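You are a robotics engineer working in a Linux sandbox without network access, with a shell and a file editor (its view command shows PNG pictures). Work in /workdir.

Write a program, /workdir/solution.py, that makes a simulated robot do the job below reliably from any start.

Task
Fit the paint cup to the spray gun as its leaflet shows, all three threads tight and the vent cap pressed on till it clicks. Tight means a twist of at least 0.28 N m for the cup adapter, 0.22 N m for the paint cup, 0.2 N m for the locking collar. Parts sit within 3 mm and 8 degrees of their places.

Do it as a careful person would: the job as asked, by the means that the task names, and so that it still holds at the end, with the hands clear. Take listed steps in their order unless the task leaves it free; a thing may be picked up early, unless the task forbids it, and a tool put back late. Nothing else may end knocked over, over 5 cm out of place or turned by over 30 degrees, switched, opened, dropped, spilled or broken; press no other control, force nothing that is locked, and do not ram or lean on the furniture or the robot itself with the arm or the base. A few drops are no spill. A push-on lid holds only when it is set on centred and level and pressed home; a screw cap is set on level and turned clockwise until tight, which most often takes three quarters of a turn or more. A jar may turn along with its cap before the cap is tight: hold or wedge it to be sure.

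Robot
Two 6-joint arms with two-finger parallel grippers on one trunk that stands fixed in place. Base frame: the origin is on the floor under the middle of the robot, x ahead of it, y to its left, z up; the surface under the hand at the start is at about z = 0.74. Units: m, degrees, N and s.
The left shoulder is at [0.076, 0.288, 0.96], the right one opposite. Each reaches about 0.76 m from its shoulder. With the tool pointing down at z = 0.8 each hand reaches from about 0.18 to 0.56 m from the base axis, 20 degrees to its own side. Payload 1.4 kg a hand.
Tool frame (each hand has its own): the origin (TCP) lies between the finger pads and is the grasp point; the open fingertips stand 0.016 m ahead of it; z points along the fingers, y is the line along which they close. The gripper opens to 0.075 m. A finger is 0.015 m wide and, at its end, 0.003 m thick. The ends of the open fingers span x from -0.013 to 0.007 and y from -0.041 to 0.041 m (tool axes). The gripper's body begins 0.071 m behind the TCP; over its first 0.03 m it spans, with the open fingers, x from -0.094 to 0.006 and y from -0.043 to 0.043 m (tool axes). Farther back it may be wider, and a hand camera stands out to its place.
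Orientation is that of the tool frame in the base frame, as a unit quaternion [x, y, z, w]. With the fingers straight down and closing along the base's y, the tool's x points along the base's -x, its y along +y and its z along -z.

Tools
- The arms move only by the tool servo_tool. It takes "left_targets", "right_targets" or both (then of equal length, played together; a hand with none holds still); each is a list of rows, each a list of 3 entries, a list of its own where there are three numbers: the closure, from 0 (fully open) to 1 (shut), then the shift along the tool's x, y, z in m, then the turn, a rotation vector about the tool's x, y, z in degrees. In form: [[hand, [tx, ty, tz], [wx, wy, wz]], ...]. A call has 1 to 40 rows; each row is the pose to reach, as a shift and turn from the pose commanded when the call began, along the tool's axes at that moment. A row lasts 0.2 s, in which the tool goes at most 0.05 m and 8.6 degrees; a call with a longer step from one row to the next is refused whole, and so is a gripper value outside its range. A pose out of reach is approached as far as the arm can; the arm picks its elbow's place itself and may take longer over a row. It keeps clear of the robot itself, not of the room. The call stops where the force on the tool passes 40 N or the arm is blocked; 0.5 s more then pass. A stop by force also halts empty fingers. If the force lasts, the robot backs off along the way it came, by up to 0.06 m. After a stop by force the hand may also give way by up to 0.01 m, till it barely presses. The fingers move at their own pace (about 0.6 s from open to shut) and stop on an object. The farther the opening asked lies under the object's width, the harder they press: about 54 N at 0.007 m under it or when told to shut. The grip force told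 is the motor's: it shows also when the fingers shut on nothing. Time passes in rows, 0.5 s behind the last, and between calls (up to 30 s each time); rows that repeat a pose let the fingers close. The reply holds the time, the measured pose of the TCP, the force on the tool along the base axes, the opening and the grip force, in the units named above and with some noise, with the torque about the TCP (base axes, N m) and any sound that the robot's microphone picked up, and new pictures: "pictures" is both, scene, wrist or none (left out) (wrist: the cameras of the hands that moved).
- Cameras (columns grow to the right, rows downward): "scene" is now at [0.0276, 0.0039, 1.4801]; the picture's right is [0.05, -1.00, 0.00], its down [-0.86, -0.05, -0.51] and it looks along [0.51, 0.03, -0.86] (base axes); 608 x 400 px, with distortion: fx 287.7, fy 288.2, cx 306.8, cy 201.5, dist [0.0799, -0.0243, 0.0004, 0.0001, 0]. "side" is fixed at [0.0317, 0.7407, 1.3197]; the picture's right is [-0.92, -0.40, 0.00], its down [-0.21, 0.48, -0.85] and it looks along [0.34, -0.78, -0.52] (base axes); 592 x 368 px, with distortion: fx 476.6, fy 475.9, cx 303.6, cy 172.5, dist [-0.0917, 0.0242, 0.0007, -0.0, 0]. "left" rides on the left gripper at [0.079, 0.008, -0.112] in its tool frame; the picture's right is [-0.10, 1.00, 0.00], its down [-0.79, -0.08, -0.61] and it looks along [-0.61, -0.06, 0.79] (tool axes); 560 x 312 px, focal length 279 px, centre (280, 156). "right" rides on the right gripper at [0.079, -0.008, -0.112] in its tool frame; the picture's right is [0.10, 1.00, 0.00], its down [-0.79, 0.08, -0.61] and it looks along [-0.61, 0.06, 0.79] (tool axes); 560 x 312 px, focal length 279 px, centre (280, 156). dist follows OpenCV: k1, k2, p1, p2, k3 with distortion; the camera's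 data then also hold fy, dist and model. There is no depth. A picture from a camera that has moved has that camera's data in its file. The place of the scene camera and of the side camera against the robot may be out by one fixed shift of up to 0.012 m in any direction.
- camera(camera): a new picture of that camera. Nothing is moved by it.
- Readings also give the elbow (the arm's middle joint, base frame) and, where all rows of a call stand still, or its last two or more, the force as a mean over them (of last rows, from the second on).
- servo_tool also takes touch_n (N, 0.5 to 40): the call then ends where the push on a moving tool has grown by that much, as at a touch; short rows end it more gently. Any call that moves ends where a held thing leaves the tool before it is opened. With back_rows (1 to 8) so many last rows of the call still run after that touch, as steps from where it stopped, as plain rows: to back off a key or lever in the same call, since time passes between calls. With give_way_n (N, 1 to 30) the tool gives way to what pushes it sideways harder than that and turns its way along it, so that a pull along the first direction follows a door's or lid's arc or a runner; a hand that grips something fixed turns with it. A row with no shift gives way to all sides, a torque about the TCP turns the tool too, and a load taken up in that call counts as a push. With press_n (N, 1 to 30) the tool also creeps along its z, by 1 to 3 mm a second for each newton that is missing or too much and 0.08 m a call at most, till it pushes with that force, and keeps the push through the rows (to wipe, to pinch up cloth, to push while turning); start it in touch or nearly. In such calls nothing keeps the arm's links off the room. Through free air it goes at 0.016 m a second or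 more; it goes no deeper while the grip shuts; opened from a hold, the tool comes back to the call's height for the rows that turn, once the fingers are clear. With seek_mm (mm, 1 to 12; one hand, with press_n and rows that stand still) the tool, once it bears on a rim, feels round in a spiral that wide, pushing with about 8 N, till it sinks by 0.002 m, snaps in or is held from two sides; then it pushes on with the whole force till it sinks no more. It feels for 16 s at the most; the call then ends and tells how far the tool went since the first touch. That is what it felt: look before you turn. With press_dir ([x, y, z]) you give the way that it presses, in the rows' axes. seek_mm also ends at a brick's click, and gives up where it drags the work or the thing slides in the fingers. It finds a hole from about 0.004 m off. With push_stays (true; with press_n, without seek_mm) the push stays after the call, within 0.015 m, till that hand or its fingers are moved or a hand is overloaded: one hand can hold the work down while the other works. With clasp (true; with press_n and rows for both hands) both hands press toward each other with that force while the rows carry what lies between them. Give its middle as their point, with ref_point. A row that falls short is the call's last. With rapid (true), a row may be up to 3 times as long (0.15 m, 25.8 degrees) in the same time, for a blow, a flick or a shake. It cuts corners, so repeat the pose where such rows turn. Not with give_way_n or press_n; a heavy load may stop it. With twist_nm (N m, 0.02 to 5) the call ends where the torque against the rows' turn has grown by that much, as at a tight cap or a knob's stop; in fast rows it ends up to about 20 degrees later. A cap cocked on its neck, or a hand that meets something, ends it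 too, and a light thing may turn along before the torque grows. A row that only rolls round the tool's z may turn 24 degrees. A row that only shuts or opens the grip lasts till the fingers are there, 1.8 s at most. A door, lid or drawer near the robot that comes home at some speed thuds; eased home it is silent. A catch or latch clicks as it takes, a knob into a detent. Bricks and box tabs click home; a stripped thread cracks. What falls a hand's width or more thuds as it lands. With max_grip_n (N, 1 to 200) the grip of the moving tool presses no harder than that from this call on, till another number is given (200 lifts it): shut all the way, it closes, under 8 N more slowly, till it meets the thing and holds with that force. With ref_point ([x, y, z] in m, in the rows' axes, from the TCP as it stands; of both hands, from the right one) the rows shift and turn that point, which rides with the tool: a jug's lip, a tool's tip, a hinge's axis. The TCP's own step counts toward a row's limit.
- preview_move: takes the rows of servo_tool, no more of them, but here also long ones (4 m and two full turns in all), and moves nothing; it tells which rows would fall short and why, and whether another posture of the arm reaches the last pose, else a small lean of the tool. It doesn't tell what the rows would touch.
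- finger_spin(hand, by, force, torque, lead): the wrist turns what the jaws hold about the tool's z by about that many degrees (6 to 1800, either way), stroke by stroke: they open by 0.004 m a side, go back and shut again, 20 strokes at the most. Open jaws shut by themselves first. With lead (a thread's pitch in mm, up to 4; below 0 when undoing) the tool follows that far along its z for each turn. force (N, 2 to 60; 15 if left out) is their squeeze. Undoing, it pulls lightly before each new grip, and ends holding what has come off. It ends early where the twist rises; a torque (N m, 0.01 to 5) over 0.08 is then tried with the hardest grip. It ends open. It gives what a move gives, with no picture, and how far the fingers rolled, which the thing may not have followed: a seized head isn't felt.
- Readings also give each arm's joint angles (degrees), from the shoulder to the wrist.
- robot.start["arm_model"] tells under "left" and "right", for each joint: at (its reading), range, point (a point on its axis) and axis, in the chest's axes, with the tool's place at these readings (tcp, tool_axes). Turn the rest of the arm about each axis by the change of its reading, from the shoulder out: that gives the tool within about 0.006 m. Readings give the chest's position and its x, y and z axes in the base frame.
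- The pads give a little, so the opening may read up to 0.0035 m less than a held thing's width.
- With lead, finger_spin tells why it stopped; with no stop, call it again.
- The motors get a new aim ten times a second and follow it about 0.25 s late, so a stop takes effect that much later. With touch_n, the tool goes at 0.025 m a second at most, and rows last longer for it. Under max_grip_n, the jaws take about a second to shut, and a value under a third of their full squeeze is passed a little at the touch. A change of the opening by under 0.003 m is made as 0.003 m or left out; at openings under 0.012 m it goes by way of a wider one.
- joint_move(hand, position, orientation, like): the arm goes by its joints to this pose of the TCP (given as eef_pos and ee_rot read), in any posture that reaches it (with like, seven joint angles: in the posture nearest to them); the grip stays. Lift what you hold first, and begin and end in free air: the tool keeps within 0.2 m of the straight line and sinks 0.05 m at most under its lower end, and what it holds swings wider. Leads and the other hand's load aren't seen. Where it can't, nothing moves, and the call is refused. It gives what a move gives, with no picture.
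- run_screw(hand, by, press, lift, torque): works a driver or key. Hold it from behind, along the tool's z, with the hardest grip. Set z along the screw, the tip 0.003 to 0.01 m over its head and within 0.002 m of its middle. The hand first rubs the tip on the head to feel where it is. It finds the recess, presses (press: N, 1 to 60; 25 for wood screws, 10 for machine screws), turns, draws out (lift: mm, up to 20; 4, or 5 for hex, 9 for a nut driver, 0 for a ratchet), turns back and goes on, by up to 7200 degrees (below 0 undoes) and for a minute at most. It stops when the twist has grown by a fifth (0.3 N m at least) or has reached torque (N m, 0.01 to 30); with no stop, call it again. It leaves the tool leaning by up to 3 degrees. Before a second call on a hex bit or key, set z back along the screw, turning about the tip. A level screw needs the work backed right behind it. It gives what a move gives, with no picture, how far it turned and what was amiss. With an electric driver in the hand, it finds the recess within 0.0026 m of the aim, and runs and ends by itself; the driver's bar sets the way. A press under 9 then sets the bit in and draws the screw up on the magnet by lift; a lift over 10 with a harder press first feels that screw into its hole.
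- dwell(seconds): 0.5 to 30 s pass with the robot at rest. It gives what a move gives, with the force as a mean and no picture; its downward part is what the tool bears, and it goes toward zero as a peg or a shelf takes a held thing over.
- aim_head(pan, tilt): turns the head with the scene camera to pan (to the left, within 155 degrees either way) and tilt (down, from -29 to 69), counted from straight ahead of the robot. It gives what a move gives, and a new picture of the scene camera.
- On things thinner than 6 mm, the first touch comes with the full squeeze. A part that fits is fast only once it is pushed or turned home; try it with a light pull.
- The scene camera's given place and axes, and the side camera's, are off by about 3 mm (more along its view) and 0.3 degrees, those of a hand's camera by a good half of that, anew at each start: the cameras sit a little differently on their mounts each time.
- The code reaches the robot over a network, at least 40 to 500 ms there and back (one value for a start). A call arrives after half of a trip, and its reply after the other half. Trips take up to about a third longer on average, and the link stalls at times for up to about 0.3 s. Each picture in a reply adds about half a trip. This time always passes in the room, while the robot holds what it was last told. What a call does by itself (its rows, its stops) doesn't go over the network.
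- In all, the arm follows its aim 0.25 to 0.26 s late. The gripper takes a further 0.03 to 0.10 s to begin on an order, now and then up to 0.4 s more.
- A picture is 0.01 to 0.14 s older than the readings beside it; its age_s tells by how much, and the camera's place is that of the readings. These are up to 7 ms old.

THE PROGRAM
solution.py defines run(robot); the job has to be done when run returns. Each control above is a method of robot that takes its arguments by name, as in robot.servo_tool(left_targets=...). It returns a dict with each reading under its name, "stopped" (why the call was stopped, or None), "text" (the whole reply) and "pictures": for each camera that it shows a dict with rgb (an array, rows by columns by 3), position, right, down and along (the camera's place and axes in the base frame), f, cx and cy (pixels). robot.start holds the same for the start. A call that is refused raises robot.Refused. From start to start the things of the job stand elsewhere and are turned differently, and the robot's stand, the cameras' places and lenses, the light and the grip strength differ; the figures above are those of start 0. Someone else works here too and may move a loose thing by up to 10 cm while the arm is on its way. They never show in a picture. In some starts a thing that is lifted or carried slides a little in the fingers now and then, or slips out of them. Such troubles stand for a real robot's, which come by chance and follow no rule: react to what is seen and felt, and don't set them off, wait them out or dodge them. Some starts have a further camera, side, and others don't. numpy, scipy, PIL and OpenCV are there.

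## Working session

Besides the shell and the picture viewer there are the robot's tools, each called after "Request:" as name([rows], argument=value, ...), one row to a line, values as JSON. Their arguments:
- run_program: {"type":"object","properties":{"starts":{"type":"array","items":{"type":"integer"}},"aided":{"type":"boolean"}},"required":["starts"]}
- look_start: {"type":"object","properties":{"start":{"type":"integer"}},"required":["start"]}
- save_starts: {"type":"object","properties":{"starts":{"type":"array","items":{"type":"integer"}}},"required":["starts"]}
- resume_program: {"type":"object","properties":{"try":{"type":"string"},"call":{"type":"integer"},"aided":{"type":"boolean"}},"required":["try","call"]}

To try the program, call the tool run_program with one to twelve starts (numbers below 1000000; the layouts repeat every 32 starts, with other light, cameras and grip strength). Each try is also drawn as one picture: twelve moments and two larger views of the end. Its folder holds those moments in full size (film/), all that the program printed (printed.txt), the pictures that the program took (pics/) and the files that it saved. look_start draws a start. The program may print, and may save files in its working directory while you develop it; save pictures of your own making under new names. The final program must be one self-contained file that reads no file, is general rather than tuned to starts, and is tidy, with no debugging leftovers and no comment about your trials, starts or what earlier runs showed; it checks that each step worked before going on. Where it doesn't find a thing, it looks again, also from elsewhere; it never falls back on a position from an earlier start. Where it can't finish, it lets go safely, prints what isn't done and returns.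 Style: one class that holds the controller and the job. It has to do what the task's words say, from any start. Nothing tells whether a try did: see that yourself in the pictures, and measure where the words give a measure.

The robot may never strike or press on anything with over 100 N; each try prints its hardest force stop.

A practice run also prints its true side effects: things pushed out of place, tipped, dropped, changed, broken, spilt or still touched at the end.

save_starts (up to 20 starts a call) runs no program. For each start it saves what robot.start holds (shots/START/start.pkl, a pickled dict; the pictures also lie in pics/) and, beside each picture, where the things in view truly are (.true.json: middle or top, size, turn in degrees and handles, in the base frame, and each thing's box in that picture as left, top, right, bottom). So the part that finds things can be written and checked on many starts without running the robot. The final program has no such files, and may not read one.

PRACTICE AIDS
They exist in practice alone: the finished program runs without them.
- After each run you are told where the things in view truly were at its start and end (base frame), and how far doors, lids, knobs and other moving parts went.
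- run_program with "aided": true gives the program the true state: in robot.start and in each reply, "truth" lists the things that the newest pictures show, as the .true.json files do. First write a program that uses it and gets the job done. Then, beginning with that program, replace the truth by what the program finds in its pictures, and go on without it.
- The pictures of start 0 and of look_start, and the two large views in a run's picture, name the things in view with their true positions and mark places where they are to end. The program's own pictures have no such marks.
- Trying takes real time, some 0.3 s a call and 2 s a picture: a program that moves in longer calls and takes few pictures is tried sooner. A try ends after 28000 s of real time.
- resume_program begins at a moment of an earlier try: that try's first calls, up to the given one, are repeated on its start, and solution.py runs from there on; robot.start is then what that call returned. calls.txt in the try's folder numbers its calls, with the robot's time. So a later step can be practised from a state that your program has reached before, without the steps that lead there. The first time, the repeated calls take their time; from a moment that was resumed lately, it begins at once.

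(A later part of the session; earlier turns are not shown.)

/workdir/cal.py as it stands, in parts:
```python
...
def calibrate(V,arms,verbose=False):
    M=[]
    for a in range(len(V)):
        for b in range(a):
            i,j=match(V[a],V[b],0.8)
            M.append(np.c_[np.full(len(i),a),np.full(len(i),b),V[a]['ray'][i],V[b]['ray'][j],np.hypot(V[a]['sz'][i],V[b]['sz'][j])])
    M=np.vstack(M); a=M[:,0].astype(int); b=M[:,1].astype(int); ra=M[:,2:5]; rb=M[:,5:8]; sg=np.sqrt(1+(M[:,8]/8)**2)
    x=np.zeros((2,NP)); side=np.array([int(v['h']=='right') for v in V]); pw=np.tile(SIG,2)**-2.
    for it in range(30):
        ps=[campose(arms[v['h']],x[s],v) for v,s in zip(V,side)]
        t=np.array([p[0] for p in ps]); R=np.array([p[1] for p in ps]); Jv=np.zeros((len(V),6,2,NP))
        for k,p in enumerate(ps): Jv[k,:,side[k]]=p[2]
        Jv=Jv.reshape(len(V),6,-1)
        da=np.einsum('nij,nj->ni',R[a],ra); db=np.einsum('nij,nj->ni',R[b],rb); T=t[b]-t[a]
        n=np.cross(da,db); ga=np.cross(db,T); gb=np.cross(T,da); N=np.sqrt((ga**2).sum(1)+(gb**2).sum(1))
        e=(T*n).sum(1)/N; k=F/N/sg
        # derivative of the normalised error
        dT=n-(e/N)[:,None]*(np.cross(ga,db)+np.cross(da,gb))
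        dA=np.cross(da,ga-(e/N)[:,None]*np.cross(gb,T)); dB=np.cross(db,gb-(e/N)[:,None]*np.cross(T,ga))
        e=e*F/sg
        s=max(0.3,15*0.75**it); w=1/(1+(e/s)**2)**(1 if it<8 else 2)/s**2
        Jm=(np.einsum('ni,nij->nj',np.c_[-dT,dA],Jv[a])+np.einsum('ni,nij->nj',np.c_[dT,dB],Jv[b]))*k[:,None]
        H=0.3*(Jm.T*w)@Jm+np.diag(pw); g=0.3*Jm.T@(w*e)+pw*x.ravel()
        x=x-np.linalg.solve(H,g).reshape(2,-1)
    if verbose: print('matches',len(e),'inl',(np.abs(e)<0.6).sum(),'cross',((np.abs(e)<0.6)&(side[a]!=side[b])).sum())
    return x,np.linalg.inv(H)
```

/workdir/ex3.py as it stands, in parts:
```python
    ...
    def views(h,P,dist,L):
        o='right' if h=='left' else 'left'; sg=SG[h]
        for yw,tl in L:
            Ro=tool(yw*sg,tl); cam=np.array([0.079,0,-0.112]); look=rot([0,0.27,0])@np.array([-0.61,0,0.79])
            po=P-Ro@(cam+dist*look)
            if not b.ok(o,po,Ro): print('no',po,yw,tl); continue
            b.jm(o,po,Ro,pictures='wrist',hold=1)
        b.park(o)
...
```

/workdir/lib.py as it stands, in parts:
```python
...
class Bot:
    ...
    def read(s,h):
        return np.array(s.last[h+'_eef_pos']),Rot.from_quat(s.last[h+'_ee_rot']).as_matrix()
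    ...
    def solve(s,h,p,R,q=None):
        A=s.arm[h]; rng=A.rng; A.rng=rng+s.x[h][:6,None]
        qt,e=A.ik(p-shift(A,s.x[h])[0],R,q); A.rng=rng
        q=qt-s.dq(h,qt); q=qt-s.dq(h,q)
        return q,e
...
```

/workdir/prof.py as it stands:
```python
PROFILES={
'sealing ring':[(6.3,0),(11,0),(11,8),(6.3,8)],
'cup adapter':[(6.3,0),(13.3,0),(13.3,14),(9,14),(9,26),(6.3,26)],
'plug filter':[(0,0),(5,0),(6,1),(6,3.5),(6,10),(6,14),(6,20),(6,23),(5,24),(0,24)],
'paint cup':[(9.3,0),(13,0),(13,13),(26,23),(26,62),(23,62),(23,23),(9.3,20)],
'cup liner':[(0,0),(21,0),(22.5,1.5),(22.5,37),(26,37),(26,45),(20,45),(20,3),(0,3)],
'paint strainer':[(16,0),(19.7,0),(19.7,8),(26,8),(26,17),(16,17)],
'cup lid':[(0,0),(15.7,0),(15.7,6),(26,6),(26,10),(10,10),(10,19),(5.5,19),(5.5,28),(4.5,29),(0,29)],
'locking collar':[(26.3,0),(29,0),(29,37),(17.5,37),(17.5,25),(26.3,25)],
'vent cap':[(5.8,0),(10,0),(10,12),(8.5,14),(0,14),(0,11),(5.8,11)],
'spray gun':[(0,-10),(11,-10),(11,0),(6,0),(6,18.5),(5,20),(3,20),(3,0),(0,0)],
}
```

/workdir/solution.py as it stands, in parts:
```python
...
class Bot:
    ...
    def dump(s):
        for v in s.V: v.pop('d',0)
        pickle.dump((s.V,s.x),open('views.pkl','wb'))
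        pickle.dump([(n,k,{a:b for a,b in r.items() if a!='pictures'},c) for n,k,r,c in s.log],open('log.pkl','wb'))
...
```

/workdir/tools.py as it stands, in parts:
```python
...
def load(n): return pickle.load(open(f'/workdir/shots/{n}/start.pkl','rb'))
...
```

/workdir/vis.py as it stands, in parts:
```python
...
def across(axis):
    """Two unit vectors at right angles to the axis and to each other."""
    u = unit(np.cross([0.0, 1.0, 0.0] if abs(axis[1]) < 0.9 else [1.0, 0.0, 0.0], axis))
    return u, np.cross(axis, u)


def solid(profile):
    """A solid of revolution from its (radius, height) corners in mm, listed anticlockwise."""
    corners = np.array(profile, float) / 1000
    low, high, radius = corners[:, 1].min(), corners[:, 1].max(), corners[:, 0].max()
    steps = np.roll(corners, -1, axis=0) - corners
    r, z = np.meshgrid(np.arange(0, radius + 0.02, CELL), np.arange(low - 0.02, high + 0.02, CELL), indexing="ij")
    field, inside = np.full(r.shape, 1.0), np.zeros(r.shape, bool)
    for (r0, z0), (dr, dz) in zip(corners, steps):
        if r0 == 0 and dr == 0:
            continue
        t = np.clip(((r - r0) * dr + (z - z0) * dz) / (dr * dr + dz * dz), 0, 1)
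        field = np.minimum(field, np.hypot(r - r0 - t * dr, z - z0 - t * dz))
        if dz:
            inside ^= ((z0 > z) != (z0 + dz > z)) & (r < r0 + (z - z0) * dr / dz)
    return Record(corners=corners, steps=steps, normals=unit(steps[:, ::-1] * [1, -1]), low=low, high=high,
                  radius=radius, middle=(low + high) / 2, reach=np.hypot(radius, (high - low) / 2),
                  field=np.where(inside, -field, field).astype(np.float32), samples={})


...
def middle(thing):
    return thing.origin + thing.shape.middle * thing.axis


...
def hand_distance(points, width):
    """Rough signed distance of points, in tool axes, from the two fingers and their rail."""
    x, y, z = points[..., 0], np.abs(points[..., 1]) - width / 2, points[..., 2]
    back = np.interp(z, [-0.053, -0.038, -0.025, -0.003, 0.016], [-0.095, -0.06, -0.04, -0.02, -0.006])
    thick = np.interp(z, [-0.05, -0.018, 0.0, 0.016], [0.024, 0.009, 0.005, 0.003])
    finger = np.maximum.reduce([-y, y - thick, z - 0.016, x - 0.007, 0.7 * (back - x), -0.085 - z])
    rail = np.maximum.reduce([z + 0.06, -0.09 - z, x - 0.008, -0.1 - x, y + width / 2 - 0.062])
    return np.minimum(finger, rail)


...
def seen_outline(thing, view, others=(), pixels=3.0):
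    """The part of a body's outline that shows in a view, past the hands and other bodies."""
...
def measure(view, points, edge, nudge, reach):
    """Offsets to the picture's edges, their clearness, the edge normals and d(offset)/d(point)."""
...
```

```bash
cd /workdir; cat > geo.py <<'E'
from types import SimpleNamespace as Record

import cv2
import numpy as np
from scipy.spatial.transform import Rotation

UP = np.array([0.0, 0.0, 1.0])
SIDE = {"left": 1, "right": -1}
OTHER = {"left": "right", "right": "left"}
OPEN = 0.075
JOINTS = [0, 1, 3, 4, 5, 6]
JOINT_LOW = np.radians([-148, -88, 2, -88, 2, -118])
JOINT_HIGH = np.radians([173, 118, 175, 88, 178, 118])
SHOULDER_OUT, UPPER_ARM, FOREARM, WRIST = 0.02, 0.264, np.array([0.245, 0.0, 0.06]), 0.074
TCP_FROM_WRIST = np.array([0.044, 0.0, 0.1663])
LEVEL_TOOL = np.array([[0.0, 0.0, 1.0], [0.0, 1.0, 0.0], [-1.0, 0.0, 0.0]])


# ---------------------------------------------------------------- geometry

def unit(v):
    return v / (np.linalg.norm(v, axis=-1, keepdims=True) + 1e-12)


def across(axis):
    """Two unit vectors at right angles to the axis and to each other."""
    u = unit(np.cross([0.0, 1.0, 0.0] if abs(axis[1]) < 0.9 else [1.0, 0.0, 0.0], axis))
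    return u, np.cross(axis, u)


def rot(vector):
    return Rotation.from_rotvec(vector).as_matrix()


def log(matrix):
    return Rotation.from_matrix(matrix).as_rotvec()


def swing(a, b):
    """The rotation vector that takes direction a to direction b the shortest way."""
    normal = np.cross(a, b)
    return unit(normal) * np.arctan2(np.linalg.norm(normal), a @ b)


def degrees_between(a, b):
    return np.degrees(np.linalg.norm(swing(a, b)) if a @ b > -0.9999 else np.pi)


def about(index, angle):
    """Rotation matrices about one of the base axes, for any array of angles."""
    cos, sin = np.cos(angle), np.sin(angle)
    matrix = np.zeros(np.shape(angle) + (3, 3))
    i, j = (index + 1) % 3, (index + 2) % 3
    matrix[..., index, index] = 1
    matrix[..., i, i], matrix[..., i, j], matrix[..., j, i], matrix[..., j, j] = cos, -sin, sin, cos
    return matrix


def pointing(yaw, tilt, roll=0.0):
    """Tool axes with the fingers tilted from straight down toward a heading (degrees)."""
    yaw, tilt, roll = np.radians(np.broadcast_arrays(yaw, tilt, roll))
    return about(2, yaw) @ about(1, np.pi - tilt) @ about(2, roll)


def combinations(*values):
    return [grid.ravel() for grid in np.meshgrid(*values, indexing="ij")]


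# ---------------------------------------------------------------- the arms

def arm_base(side):
    return np.array([0.06, 0.3 * side, 0.96])


def forward(side, q):
    """TCP, tool axes, joint places and joint axes for joint angles (any batch)."""
    yaw = about(2, -side * q[..., 0])
    upper = yaw @ about(1, q[..., 1])
    fore = upper @ about(1, q[..., 2] - np.pi / 2)
    wrist = fore @ about(1, q[..., 3])
    bent = wrist @ about(2, side * (q[..., 4] - np.pi / 2))
    axes = bent @ about(0, -side * q[..., 5]) @ LEVEL_TOOL
    shoulder = arm_base(side) + SHOULDER_OUT * yaw[..., 0]
    elbow = shoulder + UPPER_ARM * upper[..., 2]
    knuckle = elbow + fore @ FOREARM
    centre = knuckle + WRIST * wrist[..., 0]
    places = np.stack([arm_base(side) + 0 * elbow, shoulder, elbow, knuckle, centre, centre], -2)
    hinges = np.stack([-side * yaw[..., 2], yaw[..., 1], yaw[..., 1], yaw[..., 1], side * wrist[..., 2],
                       -side * bent[..., 0]], -2)
    return centre + axes @ TCP_FROM_WRIST, axes, places, hinges


def inverse(side, place, axes):
    """Joint angles for tool poses (any batch); beyond the arm's length the elbow reads zero."""
    centre = place - axes @ TCP_FROM_WRIST - arm_base(side)
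    yaw = np.arctan2(centre[..., 1], centre[..., 0])
    local = about(2, -yaw) @ axes @ LEVEL_TOOL.T
    pitch = np.arctan2(-local[..., 2, 0], local[..., 0, 0])
    bend = np.arcsin(np.clip(local[..., 1, 0], -1, 1))
    roll = np.arctan2(-local[..., 1, 2], local[..., 1, 1])
    out = np.hypot(centre[..., 0], centre[..., 1]) - SHOULDER_OUT - WRIST * np.cos(pitch)
    height = centre[..., 2] + WRIST * np.sin(pitch)
    length, crook = np.linalg.norm(FOREARM), np.arctan2(FOREARM[2], FOREARM[0])
    cos = (out ** 2 + height ** 2 - UPPER_ARM ** 2 - length ** 2) / (2 * UPPER_ARM * length)
    fold = np.arccos(np.clip(cos, -1, 1))
    lean = np.arctan2(out, height) - np.arctan2(length * np.sin(fold), UPPER_ARM + length * np.cos(fold))
    elbow = np.where(cos < 1, fold + crook, 0.0)
    return np.stack([-side * yaw, lean, elbow, pitch - lean - elbow + np.pi / 2, np.pi / 2 + side * bend,
                     -side * roll], -1)


def finger_back(z):
    return np.interp(z, [-0.053, -0.038, -0.025, -0.003, 0.016], [-0.095, -0.06, -0.04, -0.02, -0.007])


def finger_thickness(z):
    return np.interp(z, [-0.05, -0.018, 0.0, 0.016], [0.024, 0.009, 0.005, 0.003])


def make_hand_balls():
    """Balls that cover a hand: rows of x, y, z, radius in tool axes, and the share of the opening added to y."""
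    rows = []
    for z in (0.0145, 0.0105, 0.006, 0.001, -0.005, -0.012, -0.02, -0.029, -0.039, -0.05):
        radius = finger_thickness(z) / 2
        front, back = (0.005 if z > 0.012 else 0.007) - radius, finger_back(z) + radius
        for x in np.linspace(back, front, 2 + int((front - back) / (2.6 * radius))):
            rows += [(x, side * radius, z, radius, side / 2) for side in (-1, 1)]
    for x in np.linspace(-0.088, -0.004, 5):
        rows += [(x, y, -0.074, 0.015, 0) for y in np.linspace(-0.049, 0.049, 5)]
    rows += [(x, 0, -0.12, 0.009, 0) for x in (0.0, 0.02, 0.04, 0.06)] + [(0.082, 0, -0.118, 0.024, 0)]
    rows += [(-0.044, 0, z, 0.035, 0) for z in (-0.105, -0.135, -0.166)]
    return np.array(rows)


HAND_BALLS = make_hand_balls()
LINK_SHARES = np.array([[0, 0, 0, 1, 1, 0], [0, 0, 0, 1, 0, 0], [0, 0, 1, 4, 0, 0], [0, 0, 2, 3, 0, 0],
                        [0, 0, 3, 2, 0, 0], [0, 0, 4, 1, 0, 0], [0, 0, 1, 0, 0, 0]], float)
BALL_RADII = np.r_[HAND_BALLS[:, 3], np.full(len(LINK_SHARES), 0.045)]


def arm_balls(side, q, width):
    """Centres of the balls that cover a hand and its forearm."""
    place, axes, joints, _ = forward(side, q)
    local = HAND_BALLS[:, :3] + np.outer(HAND_BALLS[:, 4] * width, [0, 1, 0])
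    hand = place[..., None, :] + local @ np.swapaxes(axes, -1, -2)
    return np.concatenate([hand, LINK_SHARES / LINK_SHARES.sum(1, keepdims=True) @ joints], -2)
E
cat > t3.py <<'E'
from geo import *
import pickle
L=pickle.load(open('runs/008_start27/log.pkl','rb'))
for h in SIDE:
    q=np.radians([l[2][h+'_joint angles'] for l in L])[:,JOINTS]; p=np.array([l[2][h+'_eef_pos'] for l in L]); R=Rotation.from_quat([l[2][h+'_ee_rot'] for l in L]).as_matrix()
    p1,R1,P,A=forward(SIDE[h],q); e=np.einsum('nij,ni->nj',R,p1-p)*1000; print((p1-p).mean(0)*1000,e.mean(0),e.std(0),np.degrees(log(R1@R.transpose(0,2,1))).std(0))
    print(np.abs(inverse(SIDE[h],p1,R1)-q).max())
print(len(HAND_BALLS), pointing(0,30).round(2))
E
python3 t3.py
cat > ex4.py <<'E'
from geo import *
import pickle
def run(robot):
    rng=np.random.default_rng(1); out=[]
    def jm(h,p,R): return robot.joint_move(hand=h,position=list(map(float,p)),orientation=Rotation.from_matrix(R).as_quat().tolist())
    P={h:(np.array([0.33,0.38*s,0.98]),pointing(0,10)) for h,s in SIDE.items()}
    for h in SIDE: jm(h,*P[h])
    def ok(h,p,R):
        q=inverse(SIDE[h],p,R); return (q>JOINT_LOW+0.05).all() and (q<JOINT_HIGH-0.05).all() and q[2]>0.45
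    def prev(h,poses):
        p0,R0=P[h]; rows=[[0,(R0.T@(p-p0)).tolist(),np.degrees(log(R0.T@R)).tolist()] for p,R in poses]
        try: r=robot.preview_move(**{h+'_targets':rows}); t=r['text']
        except robot.Refused as e: t='REF '+str(e)
        out.append((h,poses,dict(P),t))
    n=0
    while n<120:
        h='left' if n%2 else 'right'; s=SIDE[h]
        y=rng.uniform(-0.1,0.45)*s; z=rng.uniform(0.755,0.95); R=pointing(rng.uniform(-90,50)*s,rng.uniform(-10,70))
        a=np.array([0.42,y,z]); b=np.array([0.14,y,z])
        if not all(ok(h,a+(b-a)*t,R) for t in (0,0.3,0.5,0.7)): continue
        prev(h,[(a,R),(b,R)]); n+=1
    for k in range(4):
        P['left']=(np.array([0.42,0.05,0.99]),pointing([-35,10,-70,-35][k],[35,35,35,70][k])); jm('left',*P['left']); n=0
        while n<30:
            d=rng.uniform(20,130); R=pointing(d+rng.uniform(-30,30),rng.uniform(20,80)); b=P['left'][0]+rng.normal(0,0.03,3)+[0,0.05,0]; a=b-0.3*pointing(d,90)[:,2]
            if not all(ok('right',a+(b-a)*t,R) for t in (0,0.3,0.5,0.7)): continue
            prev('right',[(a,R),(b,R)]); n+=1
    pickle.dump(out,open('prev.pkl','wb'))
    print(out[0][3],out[-1][3])
E
cat > build.sh <<'E'
#!/bin/bash
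# usage: build.sh a.py b.py ... -> solution.py
cat "$@" | grep -v '^from \(kin\|cal\|lib\|vis\|tools\|geo\|job\|parts\|world\|det\) import' > /workdir/solution.py
python3 -m py_compile /workdir/solution.py
E
./build.sh geo.py ex4.py
```

```text
[-0.0072239   0.04091225  0.00424645] [0.02137458 0.05181972 0.01473392] [0.27958676 0.20122203 0.19977841] [0.05380193 0.0707524  0.06015755]
1.7763568394002505e-15
[-0.04226107 -0.04279921 -0.00764334] [ 0.01693149 -0.04129225  0.01003189] [0.23619271 0.20897562 0.18499334] [0.04903181 0.06530362 0.04774269]
1.5543122344752192e-15
117 [[-0.87  0.    0.5 ]
 [ 0.    1.    0.  ]
 [-0.5   0.   -0.87]]
```

Request:
run_program(starts=[4], aided=true)

```text
start 4: the program ran to its end; ended at 112 s after 246 calls; force stops 0; side effects: none; picture: runs/009_start4/film.png
truly, at the start (base frame, m): sealing ring middle [0.463, 0.169, 0.753], turned -56.0 degrees; plug filter middle [0.289, 0.086, 0.761], turned 178.0 degrees; cup liner middle [0.337, 0.351, 0.771], turned 131.0 degrees; paint strainer middle [0.499, -0.193, 0.757], turned -7.0 degrees; cup lid middle [0.33, -0.093, 0.763], turned 57.0 degrees; cup adapter middle [0.395, 0.147, 0.762], turned 95.0 degrees; paint cup middle [0.251, 0.025, 0.78], turned -136.0 degrees; locking collar middle [0.496, -0.101, 0.767], turned -81.0 degrees; vent cap middle [0.46, -0.274, 0.756], turned 125.0 degrees; spray gun middle [0.397, 0.036, 0.817], turned -90.0 degrees; gun parts board middle [0.377, 0.053, 0.791], turned -90.0 degrees; spray gun leaflet middle [0.661, 0.047, 0.873], turned -91.0 degrees
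truly, at the end (base frame, m): sealing ring middle [0.463, 0.169, 0.753], turned -56.0 degrees; plug filter middle [0.289, 0.086, 0.761], turned 178.0 degrees; cup liner middle [0.337, 0.351, 0.771], turned 131.0 degrees; paint strainer middle [0.499, -0.193, 0.757], turned -7.0 degrees; cup lid middle [0.33, -0.093, 0.763], turned 57.0 degrees; cup adapter middle [0.395, 0.147, 0.762], turned 95.0 degrees; paint cup middle [0.251, 0.025, 0.78], turned -136.0 degrees; locking collar middle [0.496, -0.101, 0.767], turned -81.0 degrees; vent cap middle [0.46, -0.274, 0.756], turned 125.0 degrees; spray gun middle [0.397, 0.036, 0.817], turned -90.0 degrees; gun parts board middle [0.377, 0.053, 0.791], turned -90.0 degrees; spray gun leaflet middle [0.661, 0.047, 0.873], turned -91.0 degrees
right hand would fall short: row 2 (row 2: the arm would meet the robot's body; short by 0.039 m and 0.0 degrees; no clear posture reaches the last pose from here; it does with the tool turned by [-17.0, 15.0, 19.0] degrees about the base axes) right hand would fall short: row 2 (row 2: the arm would meet the other arm; short by 0.058 m and 0.0 degrees; no clear posture reaches the last pose from here; it does with the tool turned by [-12.0, 10.0, 0.0] degrees about the base axes)
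```

```bash
cd /workdir; cat > t4.py <<'E'
from geo import *
import pickle,re
np.set_printoptions(precision=0,suppress=True,linewidth=200)
L=pickle.load(open('runs/009_start4/prev.pkl','rb')); B=[];A=[]
for h,poses,P,t in L:
    m=re.search(r"row 2: the arm would meet the (robot's body|other arm); short by ([\d.]+)",t)
    if not m or 'row 1' in t: continue
    (a,R),(b,_)=poses; p=b+unit(a-b)*float(m[2]); q=inverse(SIDE[h],p,R); c=arm_balls(SIDE[h],q,OPEN)
    if m[1]!='other arm': B.append((c,p,q,h))
    else:
        c2=arm_balls(1,inverse(1,*P['left']),OPEN); d=np.linalg.norm(c[:,None]-c2,axis=2)-BALL_RADII-BALL_RADII[:,None]; i,j=np.unravel_index(d.argmin(),d.shape); A.append((d.min()*1000,i,j))
print(len(B),len(A)); print(np.sort([a[0] for a in A]))
from scipy.optimize import least_squares
def dd(x,c):
    e=np.c_[c[:,0]-x[0],np.abs(c[:,1])-x[1],c[:,2]-x[2]]; return np.linalg.norm(np.maximum(e,0),axis=1)+np.minimum(e.max(1),0)-BALL_RADII
r=least_squares(lambda x:[dd(x,b[0]).min() for b in B],[0.15,0.4,0.9],loss='soft_l1',f_scale=0.005); print(r.x*1000); print(np.sort(r.fun*1000))
for b in B[:25]:
    d=dd(r.x,b[0]); i=d.argmin(); print(b[3],b[1]*1000,np.degrees(b[2]),i,b[0][i]*1000,round(d[i]*1000))
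E
python3 t4.py
```

```text
92 88
[-44. -41. -39. -38. -36. -35. -35. -34. -34. -34. -33. -33. -33. -32. -31. -31. -30. -30. -29. -28. -28. -28. -27. -27. -25. -25. -25. -24. -24. -24. -24. -24. -23. -23. -23. -23. -23. -23. -22.
 -22. -22. -22. -21. -21. -21. -21. -20. -20. -20. -20. -20. -20. -20. -20. -20. -19. -19. -19. -18. -17. -16. -16. -16. -15. -14. -13. -13. -12. -12. -12.  -9.  -8.  -5.  -5.  -4.  -3.  -2.  -1.
  -0.   1.   1.   2.   4.   5.   5.   6.  10.  12.]
[156. 558. 886.]
[-52. -35. -31. -31. -29. -26. -23. -22. -22. -21. -20. -18. -17. -14. -13. -12. -12. -11.  -9.  -9.  -6.  -6.  -5.  -5.  -5.  -5.  -4.  -4.  -4.  -4.  -4.  -4.  -3.  -3.  -3.  -3.  -3.  -2.  -2.
  -2.  -2.  -1.  -1.  -1.  -1.  -1.  -0.  -0.   0.   0.   0.   1.   1.   1.   2.   2.   2.   3.   3.   3.   3.   4.   4.   4.   4.   6.   6.   6.   6.   6.   7.   7.   8.   8.   9.  10.  10.  10.
  16.  17.  18.  23.  25.  32.  33.  36.  36.  36.  41.  55.  69.  75.]
right [ 179. -182.  940.] [ -6. -62. 159.  54.  28. -57.] 113 [ 130. -314.  914.] 4
left [200.  72. 838.] [ 64.   8. 129.  42. 113.  89.] 83 [165. 110. 886.] -3
right [ 315. -202.  760.] [ 29.  15. 152. -12. 112.  39.] 113 [ 187. -167.  815.] 6
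right [212.  26. 834.] [ 65.  26. 106.  37.  91.   3.] 83 [166.  46. 884.] -2
right [ 216. -253.  921.] [ 16. -24. 136.  58.  92.   9.] 15 [ 208. -214.  910.] 55
left [317. 362. 854.] [-30. -16. 160.  -2.  55. -36.] 113 [181. 407. 867.] 1
left [251. 370. 923.] [-17. -31. 142.  43.  97.  14.] 35 [226. 402. 920.] 75
right [302. -51. 756.] [ 59.  28. 140. -17. 130.  49.] 113 [160. -50. 775.] -21
left [241. 360. 810.] [ -41.    3.  149.   38.   50. -105.] 113 [171. 480. 845.] -9
right [ 171. -343.  943.] [ -40.  -30.  135.   85.   63. -111.] 7 [ 136. -325.  929.] 41
left [178. 392. 837.] [-24.  -2. 143.  45.  94. -32.] 14 [166. 354. 828.] 8
right [ 206. -270.  934.] [ 68. -41. 152.  75. 151.  97.] 113 [  77. -208.  920.] 10
left [194. 263. 803.] [ 11. -12. 158.  27.  93.  28.] 113 [103. 234. 910.] 0
right [ 207. -357.  767.] [-22.   7. 154.  16.  90.   4.] 113 [ 127. -319.  881.] -29
left [181. 106. 817.] [ 51.   6. 138.  34.  94.  58.] 108 [174. 155. 891.] 3
right [ 250. -118.  756.] [ 43.  15. 150.  -8.  86. -10.] 113 [ 177. -216.  831.] -4
right [ 230. -260.  839.] [ 37. -29. 163.  29. 127.  62.] 113 [ 111. -187.  875.] -35
left [188. 346. 822.] [-14. -16. 156.  35.  87. -28.] 104 [173. 299. 896.] 4
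right [ 216. -448.  802.] [-29.   5. 146.  30.  94. -83.] 108 [ 182. -412.  876.] 10
right [ 185. -107.  837.] [ 65.  -6. 144.  31. 114.  66.] 82 [ 165. -155.  884.] -4
left [156. 223. 919.] [ 44. -40. 144.  66. 106.  54.] 7 [150. 261. 904.] 16
right [ 217. -147.  827.] [ 47.   3. 138.  33.  87. -27.] 83 [ 169. -134.  877.] 1
left [272.  56. 816.] [ 50.   6. 145.  -7.  92.   3.] 113 [178. 154. 863.] -2
left [153. 228. 934.] [ 58. -48. 144.  70. 117.  61.] 7 [153. 268. 920.] 32
right [ 223. -178.  908.] [ 25. -58. 163.  26.  72. -15.] 113 [ 128. -286.  917.] 7
```

```bash
cd /workdir; mkdir -p old; cp kin.py cal.py lib.py vis.py dv.py old/; cat > slf.py <<'E'
from geo import *

# ---------------------------------------------------------------- what the readings are out by
# An arm's error model: six joint offsets, the camera's turn and shift on its mount,
# the give of four joints under gravity, and a shift of the whole arm.
ERROR_SPREAD = np.r_[np.radians([0.5, 0.7, 0.7, 3, 3, 3, 0.2, 0.2, 0.2]), [0.0015] * 3,
                     np.radians([0.02, 0.02, 0.1, 0.2]), [0.003] * 3]
JOINT_GIVE = np.radians([0, 0.06, 0.03, 0.28, 1.0, 0])
LINK_WEIGHTS = 9.81 * np.array([1.5, 1.0, 0.4, 0.4, 0.8])
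ZEROED_AT = np.radians([0, 28, 92, 62, 90, 0])


def gravity_torques(side, q):
    _, axes, places, hinges = forward(side, q)
    centres = np.r_[(places[1:4] + places[2:5]) / 2, [places[5], places[5] + 0.04 * axes[:, 2]]]
    moments = [LINK_WEIGHTS[j - 1:] @ (centres[j - 1:] - places[j]) for j in range(1, 6)]
    return np.r_[0, (np.cross(moments, -UP) * hinges[1:]).sum(1)]


def joint_errors(side, q, errors):
    return errors[:6] + (JOINT_GIVE + np.r_[0, errors[12:16], 0]) * gravity_torques(side, q)


def arm_shift(side, errors):
    return forward(side, ZEROED_AT)[0] - forward(side, ZEROED_AT + errors[:6])[0] + errors[16:]


def corrected(side, q, errors, place, axes):
    """The true pose of a frame on the hand that is read at this place with these axes."""
    read_place, read_axes = forward(side, q)[:2]
    true_place, true_axes = forward(side, q + joint_errors(side, q, errors))[:2]
    turn = true_axes @ read_axes.T
    return true_place + turn @ (place - read_place) + arm_shift(side, errors), turn @ axes


def place_camera(view, errors):
    """Set a hand camera's true pose; returns how that pose changes with the error model."""
    side = SIDE[view.camera]
    _, tool, places, hinges = forward(side, view.q + joint_errors(side, view.q, errors))
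    eye, axes = corrected(side, view.q, errors, view.read_eye, view.read_axes)
    view.eye, view.axes = eye + tool @ errors[9:12], axes @ rot(errors[6:9])
    change = np.zeros((6, len(errors)))
    change[:3, :6], change[3:, :6] = np.cross(hinges, view.eye - places).T, hinges.T
    change[3:, 6:9], change[:3, 9:12], change[:3, 16:] = view.axes, tool, np.eye(3)
    change[:, 12:16] = change[:, 1:5] * gravity_torques(side, view.q)[1:5]
    home, _, places, hinges = forward(side, ZEROED_AT + errors[:6])
    change[:3, :6] -= np.cross(hinges, home - places).T
    return change


def matched_rays(views):
    """Pairs of rays to the same keypoint: the two views, the two rays and the keypoint's blur."""
    sift, found = cv2.SIFT_create(contrastThreshold=0.015, enable_precise_upscale=True), []
    for view in views:
        keys, words = sift.detectAndCompute(cv2.cvtColor(view.rgb, cv2.COLOR_RGB2GRAY), past_fingers(view))
        if len(keys) < 10:
            found.append(None)
            continue
        pixels = np.array([key.pt for key in keys])
        rays = unit(np.c_[(pixels - view.centre) / view.focal, np.ones(len(keys))])
        found.append((np.sqrt(words / words.sum(1, keepdims=True)), rays, np.array([key.size for key in keys])))
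    rows = []
    for a, b in zip(*np.triu_indices(len(views), 1)):
        if found[a] and found[b]:
            likeness = found[a][0] @ found[b][0].T
            i, j = np.arange(len(likeness)), likeness.argmax(1)
            second = np.partition(likeness, -2, axis=1)[:, -2]
            sure = (likeness.argmax(0)[j] == i) & (1 - likeness[i, j] < 0.64 * (1 - second))
            i, j = i[sure], j[sure]
            rows.append(np.c_[np.full(len(i), a), np.full(len(i), b), found[a][1][i], found[b][1][j],
                              np.hypot(1, np.hypot(found[a][2][i], found[b][2][j]) / 8)])
    rows = np.vstack(rows)
    return rows[:, 0].astype(int), rows[:, 1].astype(int), rows[:, 2:5], rows[:, 5:8], rows[:, 8]


def past_fingers(view):
    """Mask of a hand camera's picture without its own open fingers."""
    corners = np.array([(78, 255), (200, 116), (218, 122), (218, 286), (284, 286), (284, 246), (362, 240),
                        (348, 106), (362, 106), (470, 195), (512, 258), (470, 312), (130, 312)])
    mask = cv2.fillPoly(np.full(view.rgb.shape[:2], 255, np.uint8), [corners], 0)
    return mask if view.camera == "left" else mask[:, ::-1].copy()


def calibrate(views):
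    """Both arms' error models, such that the rays to every keypoint meet; and how many pairs do."""
    a, b, ray_a, ray_b, blur = matched_rays(views)
    errors, prior = np.zeros((2, len(ERROR_SPREAD))), np.tile(ERROR_SPREAD, 2) ** -2.0
    arms = [list(SIDE).index(view.camera) for view in views]
    for step in range(30):
        change = np.zeros((len(views), 6) + errors.shape)
        for k, (view, arm) in enumerate(zip(views, arms)):
            change[k, :, arm] = place_camera(view, errors[arm])
        change = change.reshape(len(views), 6, -1)
        eyes, axes = np.array([view.eye for view in views]), np.array([view.axes for view in views])
        da, db = np.einsum("nij,nj->ni", axes[a], ray_a), np.einsum("nij,nj->ni", axes[b], ray_b)
        base = eyes[b] - eyes[a]
        normal, ga, gb = np.cross(da, db), np.cross(db, base), np.cross(base, da)
        size = np.sqrt((ga ** 2).sum(1) + (gb ** 2).sum(1)) + 1e-9
        miss = (base * normal).sum(1) / size
        share = (miss / size)[:, None]
        by_base = normal - share * (np.cross(ga, db) + np.cross(da, gb))
        by_a, by_b = np.cross(da, ga - share * np.cross(gb, base)), np.cross(db, gb - share * np.cross(base, ga))
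        pixels = views[0].focal[0] / blur
        slope = (np.einsum("ni,nij->nj", np.c_[-by_base, by_a], change[a])
                 + np.einsum("ni,nij->nj", np.c_[by_base, by_b], change[b])) * (pixels / size)[:, None]
        miss, scale = miss * pixels, max(0.3, 15 * 0.75 ** step)
        weight = 0.3 / scale ** 2 / (1 + (miss / scale) ** 2) ** (1 if step < 8 else 2)
        errors -= np.linalg.solve((slope.T * weight) @ slope + np.diag(prior),
                                  slope.T @ (weight * miss) + prior * errors.ravel()).reshape(2, -1)
    return dict(zip(SIDE, errors)), int((np.abs(miss) < 0.6).sum())
E
python3 - <<'E'
s=open('/workdir/vis.py').read()
i=s.index('def solid'); s='from geo import *\n\n# ---------------------------------------------------------------- turned parts and their outlines\nCELL = 0.00025\n\n\n'+s[i:]
s=s.replace('''    back = np.interp(z, [-0.053, -0.038, -0.025, -0.003, 0.016], [-0.095, -0.06, -0.04, -0.02, -0.006])
    thick = np.interp(z, [-0.05, -0.018, 0.0, 0.016], [0.024, 0.009, 0.005, 0.003])
    finger = np.maximum.reduce([-y, y - thick, z - 0.016, x - 0.007, 0.7 * (back - x), -0.085 - z])
''','''    finger = np.maximum.reduce([-y, y - finger_thickness(z), z - 0.016, x - 0.007, 0.7 * (finger_back(z) - x),
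                                -0.085 - z])
''')
s+='''

def group(things, spread=0.01, lean=20.0):
    """Bodies that move as one, with how far (m, degrees) they may be from where they are now."""
    pivot = middle(things[-1])
    return Record(things=things, pivot=pivot, first_pivot=pivot, first_axis=things[0].axis,
                  spread=spread, lean=np.radians(lean), support=0.0, seen=0.0, shares=[])


def displace(things, shift, turn, pivot):
    for thing in things:
        thing.origin, thing.axis = pivot + shift + turn @ (thing.origin - pivot), turn @ thing.axis


def fit(groups, views, reaches=(8, 6, 4, 3, 2, 2), others=()):
    """Move the groups until their outlines lie on the pictures' edges; each camera may give a little."""
    first = 5 * len(groups)
    nudges, edges = np.zeros((len(views), 3)), {}
    everything = [thing for one in groups for thing in one.things] + list(others)
    for step, reach in enumerate(reaches):
        normal, pulls = np.zeros((first + nudges.size,) * 2), np.zeros(first + nudges.size)
        for g, one in enumerate(groups):
            u, v = across(one.things[0].axis)
            tally = np.zeros((len(views), 3))
            for k, view in enumerate(views):
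                columns = np.r_[5 * g:5 * g + 5, first + 3 * k:first + 3 * k + 3]
                for thing in one.things:
                    key = id(thing), k
                    if step % 2 == 0:
                        rest = [other for other in everything if other is not thing]
                        edges[key] = seen_outline(thing, view, rest, 4.0 if reach > 4 else 2.5), thing.axis
                    edge, axis = edges[key]
                    tally[k, 2] += edge.whole
                    if len(edge.points) < 4:
                        continue
                    points = thing.origin + edge.points @ rot(swing(axis, thing.axis)).T
                    offset, clear, _, pull = measure(view, points + nudges[k], edge, 0, reach)
                    weight = 4 * (clear / reach) ** 2 / (1 + (offset / (0.3 * reach)) ** 2) ** 2
                    lever = np.cross(points - one.pivot, pull)
                    slope = np.c_[pull, lever @ u, lever @ v, pull]
                    normal[np.ix_(columns, columns)] += (slope.T * weight) @ slope
                    pulls[columns] += slope.T @ (weight * offset)
                    tally[k, :2] += clear @ np.exp(-offset ** 2), len(offset)
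            one.support, one.seen = tally[:, 0].sum() / (tally[:, 1].sum() + 5), tally[:, 1].sum()
            one.shares = tally
            back, own = swing(one.things[0].axis, one.first_axis), np.arange(5 * g, 5 * g + 5)
            prior = np.r_[np.ones(3) * one.spread, one.lean, one.lean] ** -2.0
            normal[own, own] += prior
            pulls[own] += prior * np.r_[one.first_pivot - one.pivot, back @ u, back @ v]
        prior, own = np.repeat([view.slack for view in views], 3) ** -2.0, np.arange(first, len(pulls))
        normal[own, own] += prior
        pulls[own] -= prior * nudges.ravel()
        change = np.linalg.solve(normal, pulls)
        nudges += change[first:].reshape(-1, 3)
        for one, step_of in zip(groups, change[:first].reshape(-1, 5)):
            displace(one.things, step_of[:3], rot(step_of[3:] @ np.array(across(one.things[0].axis))), one.pivot)
            one.pivot = one.pivot + step_of[:3]
    return nudges
'''
open('/workdir/vis.py','w').write(s)
E
cat > parts.py <<'E'
from vis import *

# ---------------------------------------------------------------- the kit, in the leaflet's order


def part(profile, seat, entry, band, lowest, twist=0.0):
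    """Heights in mm: of the part's foot over the inlet's boss when seated and at its first touch;
    the band to grip (radius, from, to) and the lowest the fingertips may go, over the part's foot."""
    return Record(shape=solid(profile), seat=seat / 1000, entry=entry / 1000, band=np.array(band) / 1000,
                  lowest=lowest / 1000, twist=twist)


INLET = solid([(0, -10), (11, -10), (11, 0), (6, 0), (6, 16.7), (4.8, 18), (3.4, 18), (3.4, 0), (0, 0)])
PARTS = {
    "sealing ring": part([(6.1, 0), (10.9, 0), (10.9, 8), (6.1, 8)], 0, 18, (10.9, 0, 8), 1.2),
    "cup adapter": part([(6.3, 0), (13.4, 0), (13.4, 14), (9.3, 14), (9.3, 26), (6.3, 26)],
                        8, 18, (13.4, 0, 14), 2, twist=0.28),
    "plug filter": part([(0, 0), (4.9, 0), (6, 1.1), (6, 3.8), (6, 10), (6, 14), (6, 20.2), (6, 22.9), (4.9, 24),
                         (0, 24)], 18, 34, (6, 1, 23), 13),
    "paint cup": part([(9.4, 0), (13.1, 0), (13.1, 12.3), (25.7, 22.3), (25.7, 62), (22.9, 62), (22.9, 22.6),
                       (9.4, 20)], 22, 34, (25.7, 23, 62), 26, twist=0.22),
    "cup liner": part([(0, 0), (20.7, 0), (22.7, 2), (22.7, 36), (26, 36), (26, 45), (20.1, 45), (20.1, 3), (0, 3)],
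                      48, 84, (26, 36, 45), 35),
    "paint strainer": part([(16.7, 0), (19.8, 0), (19.8, 8.8), (25.9, 8.8), (25.9, 17), (16.7, 17)],
                           84.2, 93, (25.9, 8.8, 17), 8),
    "cup lid": part([(0, 0), (16.3, 0), (16.3, 6), (25.9, 6), (25.9, 9.8), (10.7, 9.8), (10.7, 20.5), (5.5, 20.5),
                     (5.5, 27.7), (4.6, 29), (0, 29)], 95.2, 101.2, (10.7, 9.8, 20.5), 11.5),
    "locking collar": part([(26.5, 0), (29.1, 0), (29.1, 37), (17.7, 37), (17.7, 25), (26.5, 25)],
                           80, 105, (29.1, 0, 37), 4, twist=0.2),
    "vent cap": part([(5.8, 0), (9.9, 0), (9.9, 11.8), (8, 14), (0, 14), (0, 11), (5.8, 11)],
                     115.7, 124.2, (9.9, 0, 12), 2),
}
E
python3 -c "import slf,parts"
```

```text
(no output)
```

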